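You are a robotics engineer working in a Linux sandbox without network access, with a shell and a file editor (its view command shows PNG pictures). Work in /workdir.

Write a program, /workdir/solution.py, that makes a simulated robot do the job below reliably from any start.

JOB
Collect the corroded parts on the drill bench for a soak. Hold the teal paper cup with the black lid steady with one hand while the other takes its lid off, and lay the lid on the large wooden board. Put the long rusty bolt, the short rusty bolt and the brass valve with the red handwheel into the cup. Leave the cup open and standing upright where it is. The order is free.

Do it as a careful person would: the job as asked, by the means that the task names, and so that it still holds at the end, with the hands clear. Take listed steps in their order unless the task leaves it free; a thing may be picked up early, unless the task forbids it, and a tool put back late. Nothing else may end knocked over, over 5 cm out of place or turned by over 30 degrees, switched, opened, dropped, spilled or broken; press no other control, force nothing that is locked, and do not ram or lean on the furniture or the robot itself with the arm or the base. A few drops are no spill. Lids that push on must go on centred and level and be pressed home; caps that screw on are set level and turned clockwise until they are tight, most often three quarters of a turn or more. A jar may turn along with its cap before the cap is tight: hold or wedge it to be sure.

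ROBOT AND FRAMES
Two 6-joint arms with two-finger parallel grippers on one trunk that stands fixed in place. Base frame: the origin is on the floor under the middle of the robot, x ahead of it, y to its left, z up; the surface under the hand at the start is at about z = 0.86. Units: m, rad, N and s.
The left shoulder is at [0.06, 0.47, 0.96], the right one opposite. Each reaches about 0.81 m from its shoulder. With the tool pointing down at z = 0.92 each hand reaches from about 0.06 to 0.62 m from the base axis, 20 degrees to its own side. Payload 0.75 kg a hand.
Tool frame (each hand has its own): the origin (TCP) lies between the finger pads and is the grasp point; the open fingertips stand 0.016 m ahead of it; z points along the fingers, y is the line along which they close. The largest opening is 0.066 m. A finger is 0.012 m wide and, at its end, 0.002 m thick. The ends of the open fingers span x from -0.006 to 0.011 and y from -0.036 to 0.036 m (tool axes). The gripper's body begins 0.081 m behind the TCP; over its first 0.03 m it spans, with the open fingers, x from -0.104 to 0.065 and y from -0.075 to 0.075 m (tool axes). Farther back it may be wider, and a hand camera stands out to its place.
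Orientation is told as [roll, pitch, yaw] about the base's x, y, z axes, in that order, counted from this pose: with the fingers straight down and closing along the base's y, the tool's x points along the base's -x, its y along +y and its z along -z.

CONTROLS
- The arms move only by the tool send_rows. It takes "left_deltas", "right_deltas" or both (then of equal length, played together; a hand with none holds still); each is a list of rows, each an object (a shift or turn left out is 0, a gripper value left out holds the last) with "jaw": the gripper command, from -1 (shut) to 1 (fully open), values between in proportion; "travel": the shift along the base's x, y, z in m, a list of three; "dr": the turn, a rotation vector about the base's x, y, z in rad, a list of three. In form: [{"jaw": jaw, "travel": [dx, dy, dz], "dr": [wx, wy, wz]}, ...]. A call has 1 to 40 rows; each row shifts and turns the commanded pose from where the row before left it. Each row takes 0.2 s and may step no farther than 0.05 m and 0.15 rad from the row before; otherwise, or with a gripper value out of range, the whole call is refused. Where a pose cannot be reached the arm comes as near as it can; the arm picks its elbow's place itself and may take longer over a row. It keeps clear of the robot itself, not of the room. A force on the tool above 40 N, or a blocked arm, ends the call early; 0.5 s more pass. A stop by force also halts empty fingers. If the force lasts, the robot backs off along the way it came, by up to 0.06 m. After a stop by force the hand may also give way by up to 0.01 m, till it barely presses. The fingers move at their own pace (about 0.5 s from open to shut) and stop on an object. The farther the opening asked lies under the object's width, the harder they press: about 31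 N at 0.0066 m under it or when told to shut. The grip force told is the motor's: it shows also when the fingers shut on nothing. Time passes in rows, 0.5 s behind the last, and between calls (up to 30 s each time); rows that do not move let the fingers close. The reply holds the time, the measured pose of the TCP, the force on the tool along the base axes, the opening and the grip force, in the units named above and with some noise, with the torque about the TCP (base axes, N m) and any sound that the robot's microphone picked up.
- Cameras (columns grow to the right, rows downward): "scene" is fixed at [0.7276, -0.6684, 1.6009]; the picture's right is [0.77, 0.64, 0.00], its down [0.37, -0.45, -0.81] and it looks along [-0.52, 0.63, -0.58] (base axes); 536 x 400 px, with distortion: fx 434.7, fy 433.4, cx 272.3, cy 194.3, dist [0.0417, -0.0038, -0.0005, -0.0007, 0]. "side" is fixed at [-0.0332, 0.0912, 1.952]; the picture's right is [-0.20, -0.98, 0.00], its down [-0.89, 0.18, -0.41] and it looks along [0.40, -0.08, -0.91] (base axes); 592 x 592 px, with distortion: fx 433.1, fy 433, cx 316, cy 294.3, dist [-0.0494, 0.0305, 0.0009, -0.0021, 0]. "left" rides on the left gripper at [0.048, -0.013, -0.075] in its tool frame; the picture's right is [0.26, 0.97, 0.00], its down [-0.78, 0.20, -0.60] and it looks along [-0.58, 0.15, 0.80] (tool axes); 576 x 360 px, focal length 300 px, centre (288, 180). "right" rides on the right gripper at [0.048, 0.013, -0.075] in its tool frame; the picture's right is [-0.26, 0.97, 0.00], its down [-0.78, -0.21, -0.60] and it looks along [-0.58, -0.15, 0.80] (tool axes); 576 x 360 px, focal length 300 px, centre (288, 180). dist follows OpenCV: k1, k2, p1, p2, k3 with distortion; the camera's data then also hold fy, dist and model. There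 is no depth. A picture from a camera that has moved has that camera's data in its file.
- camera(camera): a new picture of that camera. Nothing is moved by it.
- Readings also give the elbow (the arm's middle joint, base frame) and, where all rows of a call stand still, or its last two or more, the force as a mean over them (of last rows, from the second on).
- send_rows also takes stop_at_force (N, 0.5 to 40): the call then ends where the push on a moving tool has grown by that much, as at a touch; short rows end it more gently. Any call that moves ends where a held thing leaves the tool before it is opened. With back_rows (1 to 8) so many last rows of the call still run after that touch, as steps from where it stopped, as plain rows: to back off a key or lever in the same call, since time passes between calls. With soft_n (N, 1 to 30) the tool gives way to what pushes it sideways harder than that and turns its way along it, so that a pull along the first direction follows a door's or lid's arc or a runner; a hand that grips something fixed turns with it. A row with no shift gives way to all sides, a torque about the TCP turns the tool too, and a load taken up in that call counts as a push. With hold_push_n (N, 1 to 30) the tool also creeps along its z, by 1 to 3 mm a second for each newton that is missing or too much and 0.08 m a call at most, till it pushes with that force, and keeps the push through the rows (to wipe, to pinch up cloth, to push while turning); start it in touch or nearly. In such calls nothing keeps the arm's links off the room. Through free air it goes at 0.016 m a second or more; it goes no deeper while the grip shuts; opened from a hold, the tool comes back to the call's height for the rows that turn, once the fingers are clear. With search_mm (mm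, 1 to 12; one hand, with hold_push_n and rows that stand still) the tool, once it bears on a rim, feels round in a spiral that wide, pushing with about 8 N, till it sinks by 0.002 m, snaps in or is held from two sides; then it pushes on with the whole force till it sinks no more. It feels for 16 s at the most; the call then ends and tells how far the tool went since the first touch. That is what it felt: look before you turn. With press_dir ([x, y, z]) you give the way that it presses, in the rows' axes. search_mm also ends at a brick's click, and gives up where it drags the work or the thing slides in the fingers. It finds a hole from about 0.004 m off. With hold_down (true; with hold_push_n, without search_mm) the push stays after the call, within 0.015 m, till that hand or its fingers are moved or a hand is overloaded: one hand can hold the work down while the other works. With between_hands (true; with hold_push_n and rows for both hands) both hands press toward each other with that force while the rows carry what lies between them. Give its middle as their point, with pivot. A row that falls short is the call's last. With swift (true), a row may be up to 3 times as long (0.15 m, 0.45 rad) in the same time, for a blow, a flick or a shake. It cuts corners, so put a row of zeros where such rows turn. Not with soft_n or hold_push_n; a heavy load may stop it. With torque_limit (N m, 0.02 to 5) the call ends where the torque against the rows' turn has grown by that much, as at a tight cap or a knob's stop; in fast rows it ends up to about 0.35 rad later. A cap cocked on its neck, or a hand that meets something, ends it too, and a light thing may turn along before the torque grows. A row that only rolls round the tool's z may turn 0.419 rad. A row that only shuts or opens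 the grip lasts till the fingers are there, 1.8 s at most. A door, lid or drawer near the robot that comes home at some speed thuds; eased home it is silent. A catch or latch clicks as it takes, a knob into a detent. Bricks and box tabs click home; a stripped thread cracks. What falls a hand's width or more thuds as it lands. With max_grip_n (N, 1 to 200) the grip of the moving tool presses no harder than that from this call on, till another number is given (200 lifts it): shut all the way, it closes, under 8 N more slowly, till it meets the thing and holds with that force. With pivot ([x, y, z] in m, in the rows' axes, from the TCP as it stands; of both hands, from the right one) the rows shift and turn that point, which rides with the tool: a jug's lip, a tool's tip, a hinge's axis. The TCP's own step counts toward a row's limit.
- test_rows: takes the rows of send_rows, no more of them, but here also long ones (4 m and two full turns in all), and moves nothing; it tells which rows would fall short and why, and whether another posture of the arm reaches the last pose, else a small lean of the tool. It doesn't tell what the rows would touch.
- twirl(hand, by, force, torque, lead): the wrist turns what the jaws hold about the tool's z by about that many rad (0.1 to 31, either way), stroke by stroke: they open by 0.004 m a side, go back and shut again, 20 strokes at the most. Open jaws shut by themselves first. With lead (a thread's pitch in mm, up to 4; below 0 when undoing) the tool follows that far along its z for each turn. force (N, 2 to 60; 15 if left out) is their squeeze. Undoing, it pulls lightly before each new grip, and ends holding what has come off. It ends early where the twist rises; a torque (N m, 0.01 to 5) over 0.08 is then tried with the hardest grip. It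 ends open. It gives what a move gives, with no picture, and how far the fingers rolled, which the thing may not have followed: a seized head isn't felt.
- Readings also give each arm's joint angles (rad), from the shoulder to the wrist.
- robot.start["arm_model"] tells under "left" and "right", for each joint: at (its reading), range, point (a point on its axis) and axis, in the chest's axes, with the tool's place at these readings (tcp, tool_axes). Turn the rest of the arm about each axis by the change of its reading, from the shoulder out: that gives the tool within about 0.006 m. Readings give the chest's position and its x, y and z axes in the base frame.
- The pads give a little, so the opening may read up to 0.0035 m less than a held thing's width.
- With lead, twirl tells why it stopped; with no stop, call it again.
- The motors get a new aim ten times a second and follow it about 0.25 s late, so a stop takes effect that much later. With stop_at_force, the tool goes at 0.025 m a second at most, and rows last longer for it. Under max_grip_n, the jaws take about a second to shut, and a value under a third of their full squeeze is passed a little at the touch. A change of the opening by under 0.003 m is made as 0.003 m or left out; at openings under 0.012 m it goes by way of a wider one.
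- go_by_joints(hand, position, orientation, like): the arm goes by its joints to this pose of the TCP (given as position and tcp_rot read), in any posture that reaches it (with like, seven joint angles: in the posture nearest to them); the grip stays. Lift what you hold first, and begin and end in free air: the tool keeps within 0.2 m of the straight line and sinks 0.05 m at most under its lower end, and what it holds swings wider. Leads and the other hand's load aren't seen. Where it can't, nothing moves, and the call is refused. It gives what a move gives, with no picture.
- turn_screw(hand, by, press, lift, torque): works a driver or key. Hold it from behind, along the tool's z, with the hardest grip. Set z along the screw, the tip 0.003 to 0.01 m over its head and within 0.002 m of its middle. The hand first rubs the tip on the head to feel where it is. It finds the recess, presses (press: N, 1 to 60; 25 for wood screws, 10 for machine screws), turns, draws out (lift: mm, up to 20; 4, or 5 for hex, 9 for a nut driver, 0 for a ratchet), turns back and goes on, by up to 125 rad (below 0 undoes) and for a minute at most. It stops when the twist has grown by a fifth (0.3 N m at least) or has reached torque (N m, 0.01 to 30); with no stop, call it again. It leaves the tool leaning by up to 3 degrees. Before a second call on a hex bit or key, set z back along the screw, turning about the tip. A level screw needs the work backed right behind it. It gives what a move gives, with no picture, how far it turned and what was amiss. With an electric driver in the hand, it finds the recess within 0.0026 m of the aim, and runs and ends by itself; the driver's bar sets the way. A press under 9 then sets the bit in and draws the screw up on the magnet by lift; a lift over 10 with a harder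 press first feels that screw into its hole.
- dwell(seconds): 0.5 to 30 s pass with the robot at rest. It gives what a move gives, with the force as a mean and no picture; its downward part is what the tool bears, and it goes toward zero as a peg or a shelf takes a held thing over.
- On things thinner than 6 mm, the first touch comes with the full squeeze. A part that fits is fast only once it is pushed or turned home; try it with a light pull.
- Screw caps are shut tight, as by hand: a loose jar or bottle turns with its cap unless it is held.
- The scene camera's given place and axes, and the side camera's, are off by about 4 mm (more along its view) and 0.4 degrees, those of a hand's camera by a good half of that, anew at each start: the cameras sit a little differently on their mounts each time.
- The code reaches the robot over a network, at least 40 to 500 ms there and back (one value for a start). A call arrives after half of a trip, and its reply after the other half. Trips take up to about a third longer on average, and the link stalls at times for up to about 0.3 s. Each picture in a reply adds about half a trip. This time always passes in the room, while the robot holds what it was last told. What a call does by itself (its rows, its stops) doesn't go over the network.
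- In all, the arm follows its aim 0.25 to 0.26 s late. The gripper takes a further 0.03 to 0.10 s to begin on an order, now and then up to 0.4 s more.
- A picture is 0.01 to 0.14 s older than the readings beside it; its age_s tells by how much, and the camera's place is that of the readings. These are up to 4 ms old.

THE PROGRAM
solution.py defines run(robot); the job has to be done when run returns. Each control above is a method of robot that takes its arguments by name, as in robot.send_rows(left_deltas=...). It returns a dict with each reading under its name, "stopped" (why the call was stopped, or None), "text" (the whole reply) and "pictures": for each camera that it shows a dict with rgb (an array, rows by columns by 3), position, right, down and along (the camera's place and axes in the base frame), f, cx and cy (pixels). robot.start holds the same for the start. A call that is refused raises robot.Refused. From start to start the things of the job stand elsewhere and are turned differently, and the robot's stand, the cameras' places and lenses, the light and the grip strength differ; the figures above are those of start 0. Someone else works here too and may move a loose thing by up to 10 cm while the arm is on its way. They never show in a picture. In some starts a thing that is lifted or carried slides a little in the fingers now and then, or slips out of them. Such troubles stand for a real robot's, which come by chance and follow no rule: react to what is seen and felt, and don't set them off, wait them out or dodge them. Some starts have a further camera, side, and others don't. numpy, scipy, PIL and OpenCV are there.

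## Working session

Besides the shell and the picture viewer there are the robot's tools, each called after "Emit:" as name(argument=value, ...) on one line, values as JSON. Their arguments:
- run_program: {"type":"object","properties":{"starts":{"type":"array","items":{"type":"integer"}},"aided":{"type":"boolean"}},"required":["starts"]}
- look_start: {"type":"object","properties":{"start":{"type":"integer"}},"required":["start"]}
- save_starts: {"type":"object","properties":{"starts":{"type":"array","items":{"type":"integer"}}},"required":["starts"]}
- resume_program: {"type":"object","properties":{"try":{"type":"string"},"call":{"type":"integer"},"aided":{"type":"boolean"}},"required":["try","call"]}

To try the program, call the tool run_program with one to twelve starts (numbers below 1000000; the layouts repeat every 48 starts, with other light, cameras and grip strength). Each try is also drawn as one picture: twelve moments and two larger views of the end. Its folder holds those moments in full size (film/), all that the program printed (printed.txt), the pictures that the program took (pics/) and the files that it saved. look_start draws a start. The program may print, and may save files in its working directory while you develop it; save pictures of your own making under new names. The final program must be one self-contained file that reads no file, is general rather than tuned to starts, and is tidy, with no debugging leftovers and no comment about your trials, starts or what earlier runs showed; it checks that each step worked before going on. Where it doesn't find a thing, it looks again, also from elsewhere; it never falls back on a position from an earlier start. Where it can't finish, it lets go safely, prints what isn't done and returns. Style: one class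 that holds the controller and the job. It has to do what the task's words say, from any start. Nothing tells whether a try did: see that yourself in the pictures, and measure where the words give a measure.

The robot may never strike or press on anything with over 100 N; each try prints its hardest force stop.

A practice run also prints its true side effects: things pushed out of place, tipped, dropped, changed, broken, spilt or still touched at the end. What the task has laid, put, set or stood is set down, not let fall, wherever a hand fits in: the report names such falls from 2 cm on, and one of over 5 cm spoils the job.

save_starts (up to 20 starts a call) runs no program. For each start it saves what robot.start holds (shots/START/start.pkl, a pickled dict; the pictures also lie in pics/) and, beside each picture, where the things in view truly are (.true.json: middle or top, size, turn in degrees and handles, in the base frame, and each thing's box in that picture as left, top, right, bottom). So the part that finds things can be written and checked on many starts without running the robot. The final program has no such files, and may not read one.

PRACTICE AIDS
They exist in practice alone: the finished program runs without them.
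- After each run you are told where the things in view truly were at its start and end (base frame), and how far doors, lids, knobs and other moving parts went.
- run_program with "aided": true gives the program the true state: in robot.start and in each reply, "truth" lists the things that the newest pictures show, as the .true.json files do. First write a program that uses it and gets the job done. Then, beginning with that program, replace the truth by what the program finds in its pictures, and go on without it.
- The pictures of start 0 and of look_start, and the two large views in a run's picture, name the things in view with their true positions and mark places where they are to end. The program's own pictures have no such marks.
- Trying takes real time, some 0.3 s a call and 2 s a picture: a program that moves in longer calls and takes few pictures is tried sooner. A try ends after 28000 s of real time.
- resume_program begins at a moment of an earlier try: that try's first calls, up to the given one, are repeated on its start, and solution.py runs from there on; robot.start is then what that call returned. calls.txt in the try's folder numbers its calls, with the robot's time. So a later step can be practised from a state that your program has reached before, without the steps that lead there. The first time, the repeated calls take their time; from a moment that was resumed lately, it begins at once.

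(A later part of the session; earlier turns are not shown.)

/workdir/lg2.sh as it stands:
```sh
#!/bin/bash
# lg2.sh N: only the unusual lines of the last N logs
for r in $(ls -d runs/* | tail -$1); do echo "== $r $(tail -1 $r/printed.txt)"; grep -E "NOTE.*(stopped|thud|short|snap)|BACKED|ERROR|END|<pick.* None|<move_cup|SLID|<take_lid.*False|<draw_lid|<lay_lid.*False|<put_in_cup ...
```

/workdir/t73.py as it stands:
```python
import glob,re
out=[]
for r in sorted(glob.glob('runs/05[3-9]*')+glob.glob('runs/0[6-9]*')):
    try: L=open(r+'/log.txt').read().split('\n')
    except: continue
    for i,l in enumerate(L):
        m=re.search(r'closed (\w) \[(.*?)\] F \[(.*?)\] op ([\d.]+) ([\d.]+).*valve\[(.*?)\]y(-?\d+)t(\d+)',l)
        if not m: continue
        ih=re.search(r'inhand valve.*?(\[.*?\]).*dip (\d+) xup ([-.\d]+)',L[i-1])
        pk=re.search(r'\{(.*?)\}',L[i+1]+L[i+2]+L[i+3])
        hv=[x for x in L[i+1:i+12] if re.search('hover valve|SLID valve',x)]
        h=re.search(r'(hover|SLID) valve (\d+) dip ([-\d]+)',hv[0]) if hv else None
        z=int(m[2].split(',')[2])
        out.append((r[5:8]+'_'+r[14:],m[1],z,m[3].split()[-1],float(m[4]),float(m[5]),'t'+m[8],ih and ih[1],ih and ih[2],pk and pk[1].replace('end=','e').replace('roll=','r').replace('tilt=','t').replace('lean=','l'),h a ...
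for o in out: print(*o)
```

Emit:
run_program(starts=[156,157,158,159,160,161,162,163,164,165,166,167], aided=true)

```text
start 156: the program ran to its end; ended at 597 s after 304 calls; force stops 0; side effects: none; picture: runs/072_start156/film.png
truly, at the start (base frame, m): paper coffee cup middle [0.433, 0.124, 0.941], turned 79.0 degrees; long rusty bolt middle [0.286, -0.12, 0.868], turned 58.0 degrees; short rusty bolt middle [0.398, -0.118, 0.868], turned 101.0 degrees; tarnished brass valve middle [0.316, -0.337, 0.888], turned 118.0 degrees; drill vise screw middle [0.403, 0.505, 1.07], turned to -0.0 degrees (shut 0.0, open 2520.0); drill vise jaw middle [0.48, 0.505, 1.069], slid to -0.0 (shut 0.0, open 0.028); drill press chuck middle [0.535, 0.505, 1.212], turned to 0.0 degrees (shut 0.0, open 360.0); drill press table middle [0.54, 0.505, 1.041], slid to 0.06 (shut 0.0, open 0.08); pine block middle [0.5, -0.469, 0.875], turned 0.0 degrees; table crank middle [0.67, 0.433, 1.068], turned to -0.0 degrees (shut -2160.0, open 720.0); cup lid middle [0.433, 0.124, 1.032], turned 79.0 degrees
truly, at the end (base frame, m): paper coffee cup middle [0.437, 0.125, 0.941], turned 75.0 degrees; long rusty bolt middle [0.452, 0.116, 0.92], turned 67.0 degrees; short rusty bolt middle [0.421, 0.12, 0.905], turned 67.0 degrees; tarnished brass valve middle [0.438, 0.129, 0.91], turned 88.0 degrees; drill vise screw middle [0.403, 0.505, 1.07], turned to -0.0 degrees (shut 0.0, open 2520.0); drill vise jaw middle [0.48, 0.505, 1.069], slid to -0.0 (shut 0.0, open 0.028); drill press table middle [0.54, 0.505, 1.041], slid to 0.06 (shut 0.0, open 0.08); pine block middle [0.5, -0.469, 0.875], turned 0.0 degrees
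truly, parts that move: drill vise screw turns from 0 (shut) to 2520 (open) degrees: -0 at the start, -0 to -0 on the way, -0 at the end; drill vise jaw slides from 0 (shut) to 28 (open) mm: -0 at the start, -0 to -0 on the way, -0 at the end; drill press chuck turns from 0 (shut) to 360 (open) degrees: 0 at the start, 0 to 0 on the way, 0 at the end; drill press table slides from 0 (shut) to 80 (open) mm: 60 at the start, 60 to 60 on the way, 60 at the end; table crank turns from -2160 (shut) to 720 (open) degrees: -0 at the start, -0 to -0 on the way, -0 at the end; drill press feed lever turns from 0 (shut) to 160 (open) degrees: -0 at the start, -0 to -0 on the way, -0 at the end
The job is done.

start 157: the simulator could not run this start; take another

start 158: the program ran to its end; ended at 512 s after 300 calls; force stops 0; side effects: none; picture: runs/072_start158/film.png
truly, at the start (base frame, m): paper coffee cup middle [0.322, 0.165, 0.941], turned -44.0 degrees; long rusty bolt middle [0.42, -0.085, 0.868], turned 118.0 degrees; short rusty bolt middle [0.296, -0.14, 0.868], turned -124.0 degrees; tarnished brass valve middle [0.404, -0.265, 0.888], turned 127.0 degrees; drill vise screw middle [0.403, 0.705, 1.07], turned to -0.0 degrees (shut 0.0, open 2520.0); drill vise jaw middle [0.48, 0.705, 1.069], slid to -0.0 (shut 0.0, open 0.028); cup lid middle [0.322, 0.165, 1.032], turned -44.0 degrees; drill press chuck middle [0.535, 0.705, 1.212], turned to 0.0 degrees (shut 0.0, open 360.0); drill press switch middle [0.47, 0.705, 1.331], turned to -0.0 degrees (shut 0.0, open 50.0); drill press feed lever middle [0.57, 0.619, 1.33], turned to -0.0 degrees (shut 0.0, open 160.0); drill press table middle [0.54, 0.705, 1.041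], slid to 0.06 (shut 0.0, open 0.08); drill press quill middle [0.535, 0.705, 1.303], slid to -0.0 (shut 0.0, open 0.07); pine block middle [0.5, -0.347, 0.875], turned 0.0 degrees; table crank middle [0.67, 0.633, 1.068], turned to -0.0 degrees (shut -2160.0, open 720.0)
truly, at the end (base frame, m): paper coffee cup middle [0.322, 0.169, 0.941], turned -47.0 degrees; long rusty bolt middle [0.335, 0.157, 0.92], turned -3.0 degrees; short rusty bolt middle [0.306, 0.167, 0.905], turned -3.0 degrees; tarnished brass valve middle [0.323, 0.172, 0.91], turned 68.0 degrees; drill vise screw middle [0.403, 0.705, 1.07], turned to -0.0 degrees (shut 0.0, open 2520.0); drill press switch middle [0.47, 0.705, 1.331], turned to -0.0 degrees (shut 0.0, open 50.0); drill vise jaw middle [0.48, 0.705, 1.069], slid to -0.0 (shut 0.0, open 0.028); drill press chuck middle [0.535, 0.705, 1.212], turned to 0.0 degrees (shut 0.0, open 360.0); drill press feed lever middle [0.57, 0.619, 1.33], turned to -0.0 degrees (shut 0.0, open 160.0); drill press quill middle [0.535, 0.705, 1.303], slid to -0.0 (shut 0.0, open 0.07); drill press table middle [0.54, 0.705, 1.041], slid to 0.06 (shut 0.0, open 0.08); pine block middle [0.5, -0.347, 0.875], turned 0.0 degrees
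truly, parts that move: drill vise screw turns from 0 (shut) to 2520 (open) degrees: -0 at the start, -0 to -0 on the way, -0 at the end; drill vise jaw slides from 0 (shut) to 28 (open) mm: -0 at the start, -0 to -0 on the way, -0 at the end; drill press chuck turns from 0 (shut) to 360 (open) degrees: 0 at the start, 0 to 0 on the way, 0 at the end; drill press switch turns from 0 (shut) to 50 (open) degrees: -0 at the start, -0 to -0 on the way, -0 at the end; drill press feed lever turns from 0 (shut) to 160 (open) degrees: -0 at the start, -0 to -0 on the way, -0 at the end; drill press table slides from 0 (shut) to 80 (open) mm: 60 at the start, 60 to 60 on the way, 60 at the end; drill press quill slides from 0 (shut) to 70 (open) mm: -0 at the start, -0 to -0 on the way, -0 at the end; table crank turns from -2160 (shut) to 720 (open) degrees: -0 at the start, -0 to -0 on the way, -0 at the end
The job is done.

start 159: the simulator could not run this start; take another

start 160: the simulator could not run this start; take another

start 161: the program ran to its end; ended at 611 s after 413 calls; force stops 0; side effects: none; picture: runs/072_start161/film.png
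truly, at the start (base frame, m): paper coffee cup middle [0.519, 0.32, 0.941], turned 136.0 degrees; long rusty bolt middle [0.301, 0.17, 0.868], turned -130.0 degrees; short rusty bolt middle [0.278, -0.057, 0.868], turned -37.0 degrees; tarnished brass valve middle [0.411, -0.089, 0.888], turned -140.0 degrees; drill vise screw middle [0.403, 0.505, 1.07], turned to -0.0 degrees (shut 0.0, open 2520.0); cup lid middle [0.519, 0.32, 1.032], turned 136.0 degrees; drill press switch middle [0.47, 0.505, 1.331], turned to -0.0 degrees (shut 0.0, open 50.0); drill vise jaw middle [0.48, 0.505, 1.069], slid to -0.0 (shut 0.0, open 0.028); drill press chuck middle [0.535, 0.505, 1.212], turned to 0.0 degrees (shut 0.0, open 360.0); drill press feed lever middle [0.57, 0.419, 1.33], turned to -0.0 degrees (shut 0.0, open 160.0); drill press quill middle [0.535, 0.505, 1.303], slid to -0.0 (shut 0.0, open 0.07); drill press table middle [0.54, 0.505, 1.041], slid to 0.06 (shut 0.0, open 0.08); table crank middle [0.67, 0.433, 1.068], turned to -0.0 degrees (shut -2160.0, open 720.0)
truly, at the end (base frame, m): paper coffee cup middle [0.526, 0.317, 0.941], turned 131.0 degrees; long rusty bolt middle [0.539, 0.305, 0.92], turned 71.0 degrees; short rusty bolt middle [0.509, 0.317, 0.905], turned 73.0 degrees; tarnished brass valve middle [0.527, 0.32, 0.91], turned 67.0 degrees; drill vise screw middle [0.403, 0.505, 1.07], turned to -0.0 degrees (shut 0.0, open 2520.0); drill press switch middle [0.47, 0.505, 1.331], turned to -0.0 degrees (shut 0.0, open 50.0); drill vise jaw middle [0.48, 0.505, 1.069], slid to -0.0 (shut 0.0, open 0.028); drill press chuck middle [0.535, 0.505, 1.212], turned to 0.0 degrees (shut 0.0, open 360.0); drill press quill middle [0.535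, 0.505, 1.303], slid to -0.0 (shut 0.0, open 0.07); drill press table middle [0.54, 0.505, 1.041], slid to 0.06 (shut 0.0, open 0.08); drill press feed lever middle [0.57, 0.419, 1.33], turned to -0.0 degrees (shut 0.0, open 160.0)
truly, parts that move: drill vise screw turns from 0 (shut) to 2520 (open) degrees: -0 at the start, -0 to -0 on the way, -0 at the end; drill press switch turns from 0 (shut) to 50 (open) degrees: -0 at the start, -0 to -0 on the way, -0 at the end; drill vise jaw slides from 0 (shut) to 28 (open) mm: -0 at the start, -0 to -0 on the way, -0 at the end; drill press chuck turns from 0 (shut) to 360 (open) degrees: 0 at the start, 0 to 0 on the way, 0 at the end; drill press feed lever turns from 0 (shut) to 160 (open) degrees: -0 at the start, -0 to -0 on the way, -0 at the end; drill press quill slides from 0 (shut) to 70 (open) mm: -0 at the start, -0 to -0 on the way, -0 at the end; drill press table slides from 0 (shut) to 80 (open) mm: 60 at the start, 60 to 60 on the way, 60 at the end; table crank turns from -2160 (shut) to 720 (open) degrees: -0 at the start, -0 to -0 on the way, -0 at the end
The job is done.

start 162: the program ran to its end; ended at 418 s after 247 calls; force stops 0; side effects: none; picture: runs/072_start162/film.png
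truly, at the start (base frame, m): paper coffee cup middle [0.382, -0.005, 0.941], turned 170.0 degrees; long rusty bolt middle [0.352, -0.174, 0.868], turned 14.0 degrees; short rusty bolt middle [0.414, -0.344, 0.868], turned -12.0 degrees; tarnished brass valve middle [0.446, -0.478, 0.888], turned 27.0 degrees; drill vise screw middle [0.453, 0.505, 1.07], turned to -0.0 degrees (shut 0.0, open 2520.0); drill vise jaw middle [0.53, 0.505, 1.069], slid to -0.0 (shut 0.0, open 0.028); drill press table middle [0.59, 0.505, 1.041], slid to 0.06 (shut 0.0, open 0.08); cup lid middle [0.382, -0.005, 1.032], turned 170.0 degrees; table crank middle [0.72, 0.433, 1.068], turned to -0.0 degrees (shut -2160.0, open 720.0)
truly, at the end (base frame, m): paper coffee cup middle [0.383, -0.011, 0.941], turned 168.0 degrees; long rusty bolt middle [0.398, -0.019, 0.92], turned 91.0 degrees; short rusty bolt middle [0.367, -0.017, 0.905], turned 84.0 degrees; tarnished brass valve middle [0.383, -0.007, 0.91], turned -102.0 degrees; drill press table middle [0.59, 0.505, 1.041], slid to 0.06 (shut 0.0, open 0.08)
truly, parts that move: drill vise screw turns from 0 (shut) to 2520 (open) degrees: -0 at the start, -0 to -0 on the way, -0 at the end; drill vise jaw slides from 0 (shut) to 28 (open) mm: -0 at the start, -0 to -0 on the way, -0 at the end; drill press table slides from 0 (shut) to 80 (open) mm: 60 at the start, 60 to 60 on the way, 60 at the end; table crank turns from -2160 (shut) to 720 (open) degrees: -0 at the start, -0 to -0 on the way, -0 at the end; drill press chuck turns from 0 (shut) to 360 (open) degrees: 0 at the start, 0 to 0 on the way, 0 at the end
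The job is done.

start 163: the program ran to its end; ended at 405 s after 245 calls; force stops 0; side effects: none; picture: runs/072_start163/film.png
truly, at the start (base frame, m): paper coffee cup middle [0.33, 0.044, 0.941], turned 94.0 degrees; long rusty bolt middle [0.37, -0.249, 0.868], turned -131.0 degrees; short rusty bolt middle [0.513, -0.301, 0.868], turned -28.0 degrees; tarnished brass valve middle [0.413, -0.399, 0.888], turned 178.0 degrees; drill vise screw middle [0.453, 0.555, 1.07], turned to -0.0 degrees (shut 0.0, open 2520.0); drill vise jaw middle [0.53, 0.555, 1.069], slid to -0.0 (shut 0.0, open 0.028); drill press table middle [0.59, 0.555, 1.041], slid to 0.06 (shut 0.0, open 0.08); drill press feed lever middle [0.62, 0.469, 1.33], turned to -0.0 degrees (shut 0.0, open 160.0); cup lid middle [0.33, 0.044, 1.032], turned 94.0 degrees
truly, at the end (base frame, m): paper coffee cup middle [0.332, 0.042, 0.941], turned 95.0 degrees; long rusty bolt middle [0.35, 0.047, 0.92], turned 65.0 degrees; short rusty bolt middle [0.315, 0.037, 0.905], turned 82.0 degrees; tarnished brass valve middle [0.332, 0.045, 0.91], turned 83.0 degrees; drill press feed lever middle [0.62, 0.469, 1.33], turned to -0.0 degrees (shut 0.0, open 160.0)
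truly, parts that move: drill vise screw turns from 0 (shut) to 2520 (open) degrees: -0 at the start, -0 to -0 on the way, -0 at the end; drill vise jaw slides from 0 (shut) to 28 (open) mm: -0 at the start, -0 to -0 on the way, -0 at the end; drill press table slides from 0 (shut) to 80 (open) mm: 60 at the start, 60 to 60 on the way, 60 at the end; drill press feed lever turns from 0 (shut) to 160 (open) degrees: -0 at the start, -0 to -0 on the way, -0 at the end; belt cover turns from 0 (shut) to 100 (open) degrees: -0 at the start, -0 to -0 on the way, -0 at the end; spring clamp handle turns from -28 (shut) to 14 (open) degrees: -0.2 at the start, -0.2 to -0.2 on the way, -0.2 at the end; drill press chuck turns from 0 (shut) to 360 (open) degrees: 0 at the start, 0 to 0 on the way, 0 at the end
The job is done.

start 164: the simulator could not run this start; take another

start 165: the program ran to its end; ended at 377 s after 240 calls; force stops 0; side effects: none; picture: runs/072_start165/film.png
truly, at the start (base frame, m): paper coffee cup middle [0.457, 0.118, 0.941], turned 144.0 degrees; long rusty bolt middle [0.311, 0.045, 0.868], turned 79.0 degrees; short rusty bolt middle [0.321, -0.086, 0.867], turned 164.0 degrees; tarnished brass valve middle [0.46, -0.186, 0.888], turned 161.0 degrees; drill vise screw middle [0.453, 0.455, 1.07], turned to -0.0 degrees (shut 0.0, open 2520.0); drill vise jaw middle [0.53, 0.455, 1.069], slid to -0.0 (shut 0.0, open 0.028); drill press table middle [0.59, 0.455, 1.041], slid to 0.06 (shut 0.0, open 0.08); cup lid middle [0.457, 0.118, 1.032], turned 144.0 degrees; pine block middle [0.55, -0.311, 0.875], turned 0.0 degrees; table crank middle [0.72, 0.383, 1.068], turned to -0.0 degrees (shut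 -2160.0, open 720.0)
truly, at the end (base frame, m): paper coffee cup middle [0.461, 0.118, 0.941], turned 144.0 degrees; long rusty bolt middle [0.478, 0.108, 0.92], turned -141.0 degrees; short rusty bolt middle [0.445, 0.123, 0.905], turned 48.0 degrees; tarnished brass valve middle [0.463, 0.12, 0.91], turned 55.0 degrees; drill vise screw middle [0.453, 0.455, 1.07], turned to -0.0 degrees (shut 0.0, open 2520.0); drill press table middle [0.59, 0.455, 1.041], slid to 0.06 (shut 0.0, open 0.08)
truly, parts that move: drill vise screw turns from 0 (shut) to 2520 (open) degrees: -0 at the start, -0 to -0 on the way, -0 at the end; drill vise jaw slides from 0 (shut) to 28 (open) mm: -0 at the start, -0 to -0 on the way, -0 at the end; drill press table slides from 0 (shut) to 80 (open) mm: 60 at the start, 60 to 60 on the way, 60 at the end; table crank turns from -2160 (shut) to 720 (open) degrees: -0 at the start, -0 to -0 on the way, -0 at the end; spring clamp handle turns from -28 (shut) to 14 (open) degrees: -0.2 at the start, -0.2 to -0.2 on the way, -0.2 at the end; spring clamp handle turns from -28 (shut) to 14 (open) degrees: -0.2 at the start, -0.2 to -0.2 on the way, -0.2 at the end; spring clamp handle turns from -28 (shut) to 14 (open) degrees: -0.2 at the start, -0.2 to -0.2 on the way, -0.2 at the end; drill press chuck turns from 0 (shut) to 360 (open) degrees: 0 at the start, 0 to 0 on the way, 0 at the end
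The job is done.

start 166: the simulator could not run this start; take another

start 167: the program ran to its end; ended at 439 s after 254 calls; force stops 0; side effects: none; picture: runs/072_start167/film.png
truly, at the start (base frame, m): paper coffee cup middle [0.436, 0.083, 0.941], turned -94.0 degrees; long rusty bolt middle [0.313, 0.032, 0.868], turned 85.0 degrees; short rusty bolt middle [0.351, -0.063, 0.868], turned 153.0 degrees; tarnished brass valve middle [0.424, -0.193, 0.888], turned 134.0 degrees; drill vise screw middle [0.453, 0.455, 1.07], turned to -0.0 degrees (shut 0.0, open 2520.0); drill vise jaw middle [0.53, 0.455, 1.069], slid to -0.0 (shut 0.0, open 0.028); drill press chuck middle [0.585, 0.455, 1.212], turned to 0.0 degrees (shut 0.0, open 360.0); drill press table middle [0.59, 0.455, 1.041], slid to 0.06 (shut 0.0, open 0.08); drill press quill middle [0.585, 0.455, 1.303], slid to -0.0 (shut 0.0, open 0.07); drill press feed lever middle [0.62, 0.369, 1.33], turned to -0.0 degrees (shut 0.0, open 160.0); pine block middle [0.55, -0.297, 0.875], turned 0.0 degrees; cup lid middle [0.436, 0.083, 1.032], turned -94.0 degrees; table crank middle [0.72, 0.383, 1.068], turned to -0.0 degrees (shut -2160.0, open 720.0)
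truly, at the end (base frame, m): paper coffee cup middle [0.44, 0.079, 0.941], turned -92.0 degrees; long rusty bolt middle [0.458, 0.077, 0.92], turned -117.0 degrees; short rusty bolt middle [0.423, 0.076, 0.905], turned 66.0 degrees; tarnished brass valve middle [0.44, 0.082, 0.91], turned -105.0 degrees; drill vise screw middle [0.453, 0.455, 1.07], turned to -0.0 degrees (shut 0.0, open 2520.0); drill vise jaw middle [0.53, 0.455, 1.069], slid to -0.0 (shut 0.0, open 0.028); drill press chuck middle [0.585, 0.455, 1.212], turned to 0.0 degrees (shut 0.0, open 360.0); drill press quill middle [0.585, 0.455, 1.303], slid to -0.0 (shut 0.0, open 0.07); drill press table middle [0.59, 0.455, 1.041], slid to 0.06 (shut 0.0, open 0.08)
truly, parts that move: drill vise screw turns from 0 (shut) to 2520 (open) degrees: -0 at the start, -0 to -0 on the way, -0 at the end; drill vise jaw slides from 0 (shut) to 28 (open) mm: -0 at the start, -0 to -0 on the way, -0 at the end; drill press chuck turns from 0 (shut) to 360 (open) degrees: 0 at the start, 0 to 0 on the way, 0 at the end; drill press table slides from 0 (shut) to 80 (open) mm: 60 at the start, 60 to 60 on the way, 60 at the end; drill press quill slides from 0 (shut) to 70 (open) mm: -0 at the start, -0 to -0 on the way, -0 at the end; drill press feed lever turns from 0 (shut) to 160 (open) degrees: -0 at the start, -0 to -0 on the way, -0 at the end; table crank turns from -2160 (shut) to 720 (open) degrees: -0 at the start, -0 to -0 on the way, -0 at the end; spring clamp handle turns from -28 (shut) to 14 (open) degrees: -0.2 at the start, -0.2 to -0.2 on the way, -0.2 at the end
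The job is done.
```

```bash
cd /workdir && ./lg2.sh 12 | grep -v "heard: thud"; python t73.py | grep ^072; grep -h REACH runs/072*/log.txt | cut -c1-220
```

```text
== runs/072_start156 The job is done.
103 176 <take_lid(0) False lid[460,143,1030]y98t0
122 213 <draw_lid([432,97,1022],1.300270501367184) None lid[432,106,1030]y98t0
141 251 <draw_lid([432,97,1022],1.300270501367184) None lid[429,100,1030]y98t0
296 580 BACKED z 21 lead 36
304 597 END [] cpu87 cup[437,125,941]y75t0 lid[548,-49,898]y82t0 valve[438,129,910]y88t85 long bolt[452,116,920]y67t90 short bolt[421,120,905]y67t90
== runs/072_start157 
140 227 <pick(right,valve) None valve[468,-328,888]y8t0
== runs/072_start158 The job is done.
147 233 NOTE send_rows stopped in row 2 (right hand): the held thing left []
147 233 <pick(right,valve) None valve[360,-205,888]y152t0
167 263 NOTE send_rows stopped in row 5 (right hand): the held thing left []
168 265 <pick(right,valve) None valve[357,-204,888]y150t0
197 322 SLID valve 12 dip 24.0 q [57. 68. 32.] F 11.0
289 496 BACKED z 20 lead 35
298 512 END [] cpu95 cup[322,169,941]y-47t0 lid[531,131,898]y-67t0 valve[323,172,910]y68t85 long bolt[335,157,920]y-3t90 short bolt[306,167,905]y-3t90
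== runs/072_start159 
162 238 SLID valve 6 dip 16.0 q [55. 65. 33.] F 11.0
== runs/072_start160 
157 213 SLID valve 11 dip 23.0 q [90. 88. 32.] F 11.0
== runs/072_start161 The job is done.
126 152 <survey(['valve', 'long bolt', 'short bolt']) False 
164 206 <move_cup(..) True lid[478,102,1032]y134t0
257 351 BACKED z 22 lead 38
401 591 <move_cup([array([0.5297, 0.3157])]) True lid[560,-62,898]y113t0
404 594 BACKED z 18 lead 40
413 611 END [] cpu101 cup[526,317,941]y131t0 lid[560,-62,898]y113t0 valve[527,320,910]y67t85 long bolt[539,305,920]y71t90 short bolt[509,317,905]y73t90
== runs/072_start162 The job is done.
237 403 BACKED z 19 lead 37
245 418 END [] cpu89 cup[383,-11,941]y168t0 lid[596,-42,898]y-178t0 valve[383,-7,910]y-102t85 long bolt[398,-19,920]y91t90 short bolt[367,-17,905]y84t90
== runs/072_start163 The job is done.
236 388 BACKED z 23 lead 32
245 405 END [] cpu88 cup[332,42,941]y95t0 lid[603,6,898]y78t0 valve[332,45,910]y83t85 long bolt[350,47,920]y65t82 short bolt[315,37,905]y82t90
== runs/072_start164 
 85 117 <move_cup(..) True lid[455,122,1032]y-2t1
== runs/072_start165 The job is done.
233 363 BACKED z 21 lead 36
240 377 END [] cpu88 cup[461,118,941]y144t0 lid[597,-94,898]y124t0 valve[463,120,910]y55t85 long bolt[478,108,920]y-141t90 short bolt[445,123,905]y48t90
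== runs/072_start166 
== runs/072_start167 The job is done.
153 246 SLID valve 7 dip 17.0 q [ 66. -106. -31.] F 15.0
246 423 BACKED z 24 lead 36
254 439 END [] cpu87 cup[440,79,941]y-92t0 lid[605,-101,898]y-108t0 valve[440,82,910]y-105t85 long bolt[458,77,920]y-117t90 short bolt[423,76,905]y66t90
 30    48   REACH  row 7 (row 7: joint 6 at its end (1 is at the shoulder); short by 0.002 m and 0.157 rad) q [ 61.  32.  51.  43.   1. 139.] aim [ 68.  29.  52. 102. -28. 113.] rows 12
 32    50   REACH  row 1 (row 1: the arm can't take that pose from this posture; short by 0.004 m and 0.017 rad) q [ 61.  32.  51.  37.   0. 143.] aim [ 68.  29.  52. 102. -28. 113.] rows 8
Traceback (most recent call last):
  File "/workdir/t73.py", line 10, in <module>
    pk=re.search(r'\{(.*?)\}',L[i+1]+L[i+2]+L[i+3])
                                            ~^^^^^
IndexError: list index out of range
```

```bash
cd /workdir && ls && wc -l src/* main.py && ls runs | tail -20
```

```text
__pycache__
bundle.pkl
cands.pkl
crop.py
devrun.py
dots.pkl
dv.py
e1.py
e2.py
e3.py
e4.py
e5.py
e6.py
ed.py
exp.py
fing.py
fing2.py
fitcone.py
incup.pkl
k0.txt
k1.txt
kin.py
lg.sh
lg2.sh
lib.py
lidviews.pkl
lv.py
main.py
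mont.py
off.py
old_e_job_push.py
p1.py
p2.py
p3.py
p4.py
p5.py
p6.py
p7.py
p8.py
p9.py
pics
runs
shots
solution.py
src
start0
stub.py
summ.py
t1.py
t10.py
t11.py
t12.py
t13.py
t14.py
t15.py
t16.py
t17.py
t18.py
t19.py
t2.py
t20.py
t21.py
t22.py
t23.py
t24.py
t25.py
t26.py
t27.py
t28.py
t29.py
t3.py
t30.py
t31.py
t32.py
t33.py
t34.py
t35.py
t36.py
t37.py
t38.py
t4.py
t41.py
t42.py
t43.py
t5.py
t50.py
t51.py
t52.py
t53.py
t54.py
t55.py
t56.py
t57.py
t6.py
t60.py
t61.py
t62.py
t63.py
t64.py
t65.py
t7.py
t70.py
t71.py
t72.py
t73.py
t74.py
t75.py
t8.py
t9.py
top.py
view
vis.py
vl.py
vv.py
   315 src/a_geometry.py
   240 src/b_vision.py
   246 src/c_things.py
   506 src/d_controller.py
   557 src/e_job.py
     4 src/z_run.py
  1868 main.py
  3736 total
068_start152
069_start151
070_start151
071_start145
071_start148
071_start150
071_start152
071_start155
072_start156
072_start157
072_start158
072_start159
072_start160
072_start161
072_start162
072_start163
072_start164
072_start165
072_start166
072_start167
```

```bash
cd /workdir && cat lg2.sh && cat stub.py && cat devrun.py
```

```text
#!/bin/bash
# lg2.sh N: only the unusual lines of the last N logs
for r in $(ls -d runs/* | tail -$1); do echo "== $r $(tail -1 $r/printed.txt)"; grep -E "NOTE.*(stopped|thud|short|snap)|BACKED|ERROR|END|<pick.* None|<move_cup|SLID|<take_lid.*False|<draw_lid|<lay_lid.*False|<put_in_cup.*False|<lies_in_cup.*False|<survey.*False|<hold_cup.*False|<hand_for.*(None|left)|<calibrate.*False|<cup_stays.*False|<lid_on_board.*False" $r/log.txt | sed -E 's/  +/ /g; s/ from [0-9]+//; s/\{[^}]*\}//' | sed -E '/END/! s/ cup\[[^ ]*//' | cut -c1-${W:-175}; done
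import sys; sys.path.insert(0,'/workdir')
import devrun
def run(robot): devrun.main(robot)
"""dev wrapper: builds the program from src/ and adds logging against the truth"""
import glob,pickle,time,traceback,sys
exec(compile(''.join(open(f).read() for f in sorted(glob.glob('/workdir/src/[a-y]_*.py'))),'/workdir/main.py','exec'))
open('/workdir/main.py','w').write(''.join(open(f).read() for f in sorted(glob.glob('/workdir/src/[a-z]_*.py'))))
np.set_printoptions(precision=4,suppress=True,linewidth=220)
A=np.array
SHORT={'paper coffee cup':'cup','cup lid':'lid','oak board':'board','long rusty bolt':'long bolt','short rusty bolt':'short bolt','tarnished brass valve':'valve'}
def mm(v): return str((A(v)*1000).round(0).astype(int).tolist()).replace(' ','')
class Dev(SoakJob):
    def __init__(s,robot):
        s.truth={}; s.n=0; s.depth=0; s.keep=[]; s.watch=()
        if 'pictures' not in robot.start or 'scene' not in robot.start['pictures']: robot.start['pictures']={'scene':None,'side':None}
        s.take(robot.start); super().__init__(robot)
    def take(s,r):
        for t in r.get('truth',[]): s.truth[SHORT.get(t['name'],t['name'])]=t
    def p(s,*a):
        with open('log.txt','a') as f: print(f"{s.n:3d} {s.reading['time']:5.0f}"+' '*s.depth,*a,file=f)
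    def tr(s,*names): return ' '.join(f"{n}{mm(s.truth[n]['centre'])}y{s.truth[n]['yaw']:.0f}t{s.truth[n]['tilt']}" for n in names or ('cup','lid') if n in s.truth)
    def show(s,h,tag=''):
        p,R=s.pose(h); s.p(tag,h[0],mm(p),'F',np.round(s.reading[h+'_contact_force'],0),'op',s.opening(h),s.reading[h+'_grasp_force'],s.tr(*s.watch))
    def call(s,control,**k):
        try: r=super().call(control,**k)
        except s.robot.Refused as e: s.p('REFUSED',control,e,*([np.degrees(s.joints(k['hand'])).round(),np.degrees(np.delete(k['like'],2)*joint_signs(k['hand'])).round()] if 'hand' in k else [])); raise
        s.n+=1; s.take(r)
        extra=[l for l in r['text'].split('\n') if not l.startswith(('left_','right_','time','chest','stops so far')) and 'joints allow' not in l and control!='camera']
        if extra or r['stopped']: s.p('NOTE',control,(r['stopped'] or '')[:50],[e[:50] for e in extra if 'stopped' not in e],*([mm(s.pose(k['hand'])[0]),np.degrees(s.joints(k['hand'])).round(),s.reading[k['hand']+'_contact_force']] if 'hand' in k else []))
        s.track(control)
        for l in r['text'].split('\n'):
            if 'out of reach' in l:
                h=l.split()[0]; s.p('REACH',l[l.index('can:')+4:][:200],'q',np.degrees(s.read_joints(h)).round(),'aim',np.degrees(s.aim[h]).round(),'rows',len(k.get(h+'_deltas',[])))
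        return r
    def track(s,control):
        name=s.watch[1] if len(s.watch)>1 else 'lid'; t=s.truth.get(name)
        for h in SIDE:
            if t and s.opening(h)<.034 and s.reading[h+'_grasp_force']>5:
                p,R=s.pose(h); c=(A(t['centre'])-p)@R
                if norm(c)<.1 and (getattr(s,'inhand',None) is None or norm(c-s.inhand)>.009): s.inhand=c; s.p('inhand',name,control,mm(c),'op',s.opening(h),s.reading[h+'_grasp_force'],'dip',round(np.degrees(np.arcsin(-R[2,2]))),'xup',round(R[2,0],2),'t',t['tilt'])
    def look(s,camera,picture=None):
        v=super().look(camera,picture); v.camera=camera; v.n=s.n; v.truth=dict(s.truth); return v
    def sight_cup(s,v,*a):
        c=s.cup; ok=super().sight_cup(v,*a)
        if a: s.p('BACKED z',mm(s.pose('left')[0][2]-TABLE),'lead',mm(norm(s.cup[:2]-s.pose('left')[0][:2])))
        s.p('sight',v.camera,ok,norm(s.cup-c)>.02,mm(on_cup(s.cup,0,.0785,0)),np.degrees(s.cup[3:]).round(1),s.tr('cup')); return ok
    def cal(s):
        for h in SIDE:
            e=s.errors(h); sd=np.sqrt(np.diag(s.doubt))[ARM_STATE[h]]; s.p('cal',h,np.degrees(e[:6]).round(2),(e[6:9]*1000).round(1),'sd',np.degrees(sd[:6]).round(2),(sd[6:9]*1000).round(1))
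    def dump(s,name='snap'):
        d={k:v for k,v in vars(s).items() if k not in('robot','views','keep') and not callable(v)}; d['reading']={k:v for k,v in s.reading.items() if k!='pictures'}
        pickle.dump(d,open(name+'.pkl','wb'))
    def restore(s,path):
        d=pickle.load(open(path,'rb')); d.pop('reading'); vars(s).update(d)
    def dump_views(s):
        for v in s.views: s.place_view(v)
        pickle.dump(s.colours,open('colours.pkl','wb'))
        pickle.dump([{k:(x.astype(np.uint8) if k=='rgb' else x) for k,x in vars(v).items() if k not in('light','red','blue','teal','bench','wood','grey','cold','brown','rust','brass','wheel')} for v in s.views],open('views.pkl','wb'))
def _short(x):
    if isinstance(x,SimpleNamespace): return '{'+' '.join(f'{k}={v:.2f}' for k,v in vars(x).items() if k in('end','roll','tilt','lean','heading') )+'}' if not hasattr(x,'rgb') else 'view'
    if isinstance(x,np.ndarray): return mm(x) if x.size<4 else '..'
    return '' if callable(x) else str(x)
def _wrap(n):
    f=getattr(SoakJob,n)
    def g(s,*a,**k):
        if n=='pick': s.watch=('cup',a[1])
        elif n in('take_lid','lay_lid','hold_cup','move_cup'): s.watch=()
        s.depth+=1; t0=time.process_time(); n0=s.n
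        try: r=f(s,*a,**k)
        finally: s.depth-=1
        if s.n>n0 or r is False or r is None: s.p(f'<{n}({",".join(map(_short,a))})',_short(r),f'from {n0}',s.tr(*s.watch) if n not in('look_at','survey','calibrate','rest') else '')
        if n=='lies_in_cup': s.p('INCUP',s.views[-1].n,round(np.degrees(s.wheel)),*[k[0]+mm((A(s.truth[k]['centre'])-s.truth['cup']['centre']+[0,0,.941])@about_z(s.wheel))+f"y{s.truth[k]['yaw']:.0f}t{s.truth[k]['tilt']}" for k in PARTS if (k==a[0] or k not in s.wanted) and k in s.truth])
        if n=='calibrate' and a[0]=='right' and a[1]>1: s.cal()
        if n in('prepare',): s.p('drill',mm(s.drill),s.truth.get('drill press table',{}).get('centre')); s.dump('prep')
        if n in('hold_cup','bring_cup_in_reach','open_cup','collect') and s.n>n0: s.dump(f'snap{s.n}')
        return r
    setattr(Dev,n,g)
for _n in 'prepare calibrate survey find_board look_at hold_cup release_cup move_cup regrip_cup bring_cup_in_reach take_lid lay_lid lid_on_board open_cup pick put_in_cup free_from_part hand_for collect rest leave_cup lies_in_cup draw_lid cup_stays'.split(): _wrap(_n)
def _notice(s,v):
    old=dict(s.parts); SoakJob.notice(s,v); out=[]
    for n in PARTS:
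        p=s.parts.get(n); t=s.truth.get(n)
        if p is not old.get(n):
            if p is None: out.append(n[0]+':LOST'); continue
            a=(np.degrees(p.heading)-t['yaw'])%360-180 if t else 0
            if n=='valve': a=(a+90)%180-90
            out.append(f"{n[0]}:{mm(p.place-t['centre'][:2]) if t else '?'}{a:.0f}d"+(f' r{p.roll:.0f}' if p.roll else '')+f' f{p.found:.2f}m{p.missed:.2f}b{p.beside:.2f}c{p.clear:.2f}')
    v.noticed=(s.cup,s.cup_height,old); s.p('notice',v.camera,f'w{s.wood.max():.3f}',*out)
Dev.notice=_notice
def _stays(s,g):
    h=g.hand; old=s.load[h].copy(); r=SoakJob.hold_stays(s,g); v=s.views[-1]; v.tag='hover'; v.name=g.name; v.load=old; v.tool=s.pose(h)
    s.p('hover' if r else 'SLID',g.name,mm(norm(s.load[h]-old).max()),'dip',np.degrees(np.arcsin(-np.cos(g.end)*g.hold[1][2,0])).round(),'q',np.degrees(s.joints(h)[2:5]).round(),'F',norm(s.reading[h+'_contact_force']).round())
    return r
Dev.hold_stays=_stays
def _into(s):
    v=SoakJob.look_into_cup(s)
    if v: v.tag='incup'; v.cup=s.cup; v.wheel_heading=s.wheel; s.p('shows',v.camera,*count_in_cup(v,s.cup),mm(v.place-on_cup(s.cup,0,CUP_RIM,0)),'cold',(v.cold&(v.light<-.25))[through_mouth(v,s.cup)[0]].mean().round(2))
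    return v
Dev.look_into_cup=_into
def _gbj(s,h,q):
    if s.load[h] is not None:
        xs=[(lambda p,R,_:(p+R@s.load[h][:,:3].mean(0)))(*forward(h,k)) for k in np.linspace(s.joints(h),q,8)]; k=min(xs,key=lambda p:p[0])
        if k[0]<.30: s.p('OFFBENCH',mm(k))
    return SoakJob.go_by_joints(s,h,q)
Dev.go_by_joints=_gbj
def _close(s,h,*a):
    r=SoakJob.close(s,h,*a); s.show(h,'closed'); return r
Dev.close=_close
def _attempt(s,step,*a):
    try: return step(*a)
    except Exception: s.p('ERROR',traceback.format_exc()[-900:]); print('ERROR in',step); return False
Dev.attempt=_attempt
def main(robot,f=None):
    j=Dev(robot)
    try: (f or Dev.work)(j)
    except Exception: j.p(traceback.format_exc()); raise
    finally: j.p('END',j.wanted,f'cpu{time.process_time():.0f}',j.tr('cup','lid',*PARTS)); j.dump_views()
```

```bash
cd /workdir && for s in 157 159 160 164 166; do echo "== $s"; ls runs/072_start$s | tr '\n' ' '; echo; tail -4 runs/072_start$s/log.txt | cut -c1-220; tail -3 runs/072_start$s/printed.txt; tail -2 runs/072_start$s/calls.txt | cut -c1-200; done; free -g; df -h /workdir /tmp; du -sh runs
```

```text
== 157
log.txt pics prep.pkl printed.txt snap107.pkl snap71.pkl solution.py 
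154   246   notice right w0.080 v:[-2,-1]-1d f0.96m0.03b0.35c0.76
157   252   inhand valve send_rows [-27,2,8] op 0.0314 33.4 dip 61 xup -0.48 t 0
158   253   closed r [441,-333,882] F [5. 1. 0.] op 0.0314 33.0 cup[462,98,941]y-68t0 valve[468,-327,888]y8t0
160   258  <pick(right,valve) {end=0.00 roll=0.00 tilt=0.50 lean=0.00} from 147 cup[462,98,941]y-68t0 valve[434,-311,965]y7t1
== 159
log.txt pics prep.pkl printed.txt snap120.pkl snap81.pkl solution.py 
162   238   SLID valve 6 dip 16.0 q [55. 65. 33.] F 11.0
168   244   hover valve 0 dip 16.0 q [51. 60. 34.] F 11.0
174   256  <put_in_cup({end=3.14 roll=0.00 tilt=0.25 lean=0.00}) True from 153 cup[403,127,941]y171t0 valve[404,129,928]y-133t86
175   257  <free_from_part() True from 174 cup[403,127,941]y171t0 valve[404,129,926]y-131t86
== 160
log.txt pics prep.pkl printed.txt snap118.pkl snap84.pkl solution.py 
157   213   SLID valve 11 dip 23.0 q [90. 88. 32.] F 11.0
163   220   hover valve 1 dip 23.0 q [83. 62. 33.] F 20.0
167   228  <put_in_cup({end=0.00 roll=0.00 tilt=0.25 lean=0.00}) True from 149 cup[342,48,941]y71t0 valve[343,51,934]y-108t85
168   229  <free_from_part() True from 167 cup[342,48,941]y71t0 valve[343,51,934]y-108t85
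== 164
log.txt pics prep.pkl printed.txt snap129.pkl snap180.pkl snap69.pkl snap92.pkl solution.py 
180   250   shows right 1 0 [-36,-85,140] cold 0.12
180   250  <lies_in_cup(valve) True from 176 cup[459,122,941]y-3t0 valve[461,125,920]y58t85
180   250  INCUP 180 -113 v[-4,1,920]y58t85
180   250 <collect(valve) True from 147 cup[459,122,941]y-3t0 valve[461,125,920]y58t85
== 166
log.txt pics prep.pkl printed.txt snap110.pkl snap75.pkl solution.py 
142   224   inhand valve go_by_joints [-27,9,7] op 0.0312 29.3 dip 53 xup -0.43 t 29
143   226   inhand valve go_by_joints [-17,1,9] op 0.0312 29.2 dip 28 xup 0.28 t 66
144   228   inhand valve go_by_joints [-26,-9,8] op 0.0312 29.0 dip 7 xup 0.99 t 97
151   235   hover valve 3 dip 14.0 q [55. 51. 20.] F 12.0
               total        used        free      shared  buff/cache   available
Mem:               3           0           3           0           0           3
Swap:              0           0           0
Filesystem      Size  Used Avail Use% Mounted on
/dev/vda        252G  9.3G   72G  12% /
/dev/vda        252G  9.3G   72G  12% /
7.2G	runstail: cannot open 'runs/072_start157/calls.txt' for reading: No such file or directory
tail: cannot open 'runs/072_start159/calls.txt' for reading: No such file or directory
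tail: cannot open 'runs/072_start160/calls.txt' for reading: No such file or directory
tail: cannot open 'runs/072_start164/calls.txt' for reading: No such file or directory
tail: cannot open 'runs/072_start166/calls.txt' for reading: No such file or directory
```

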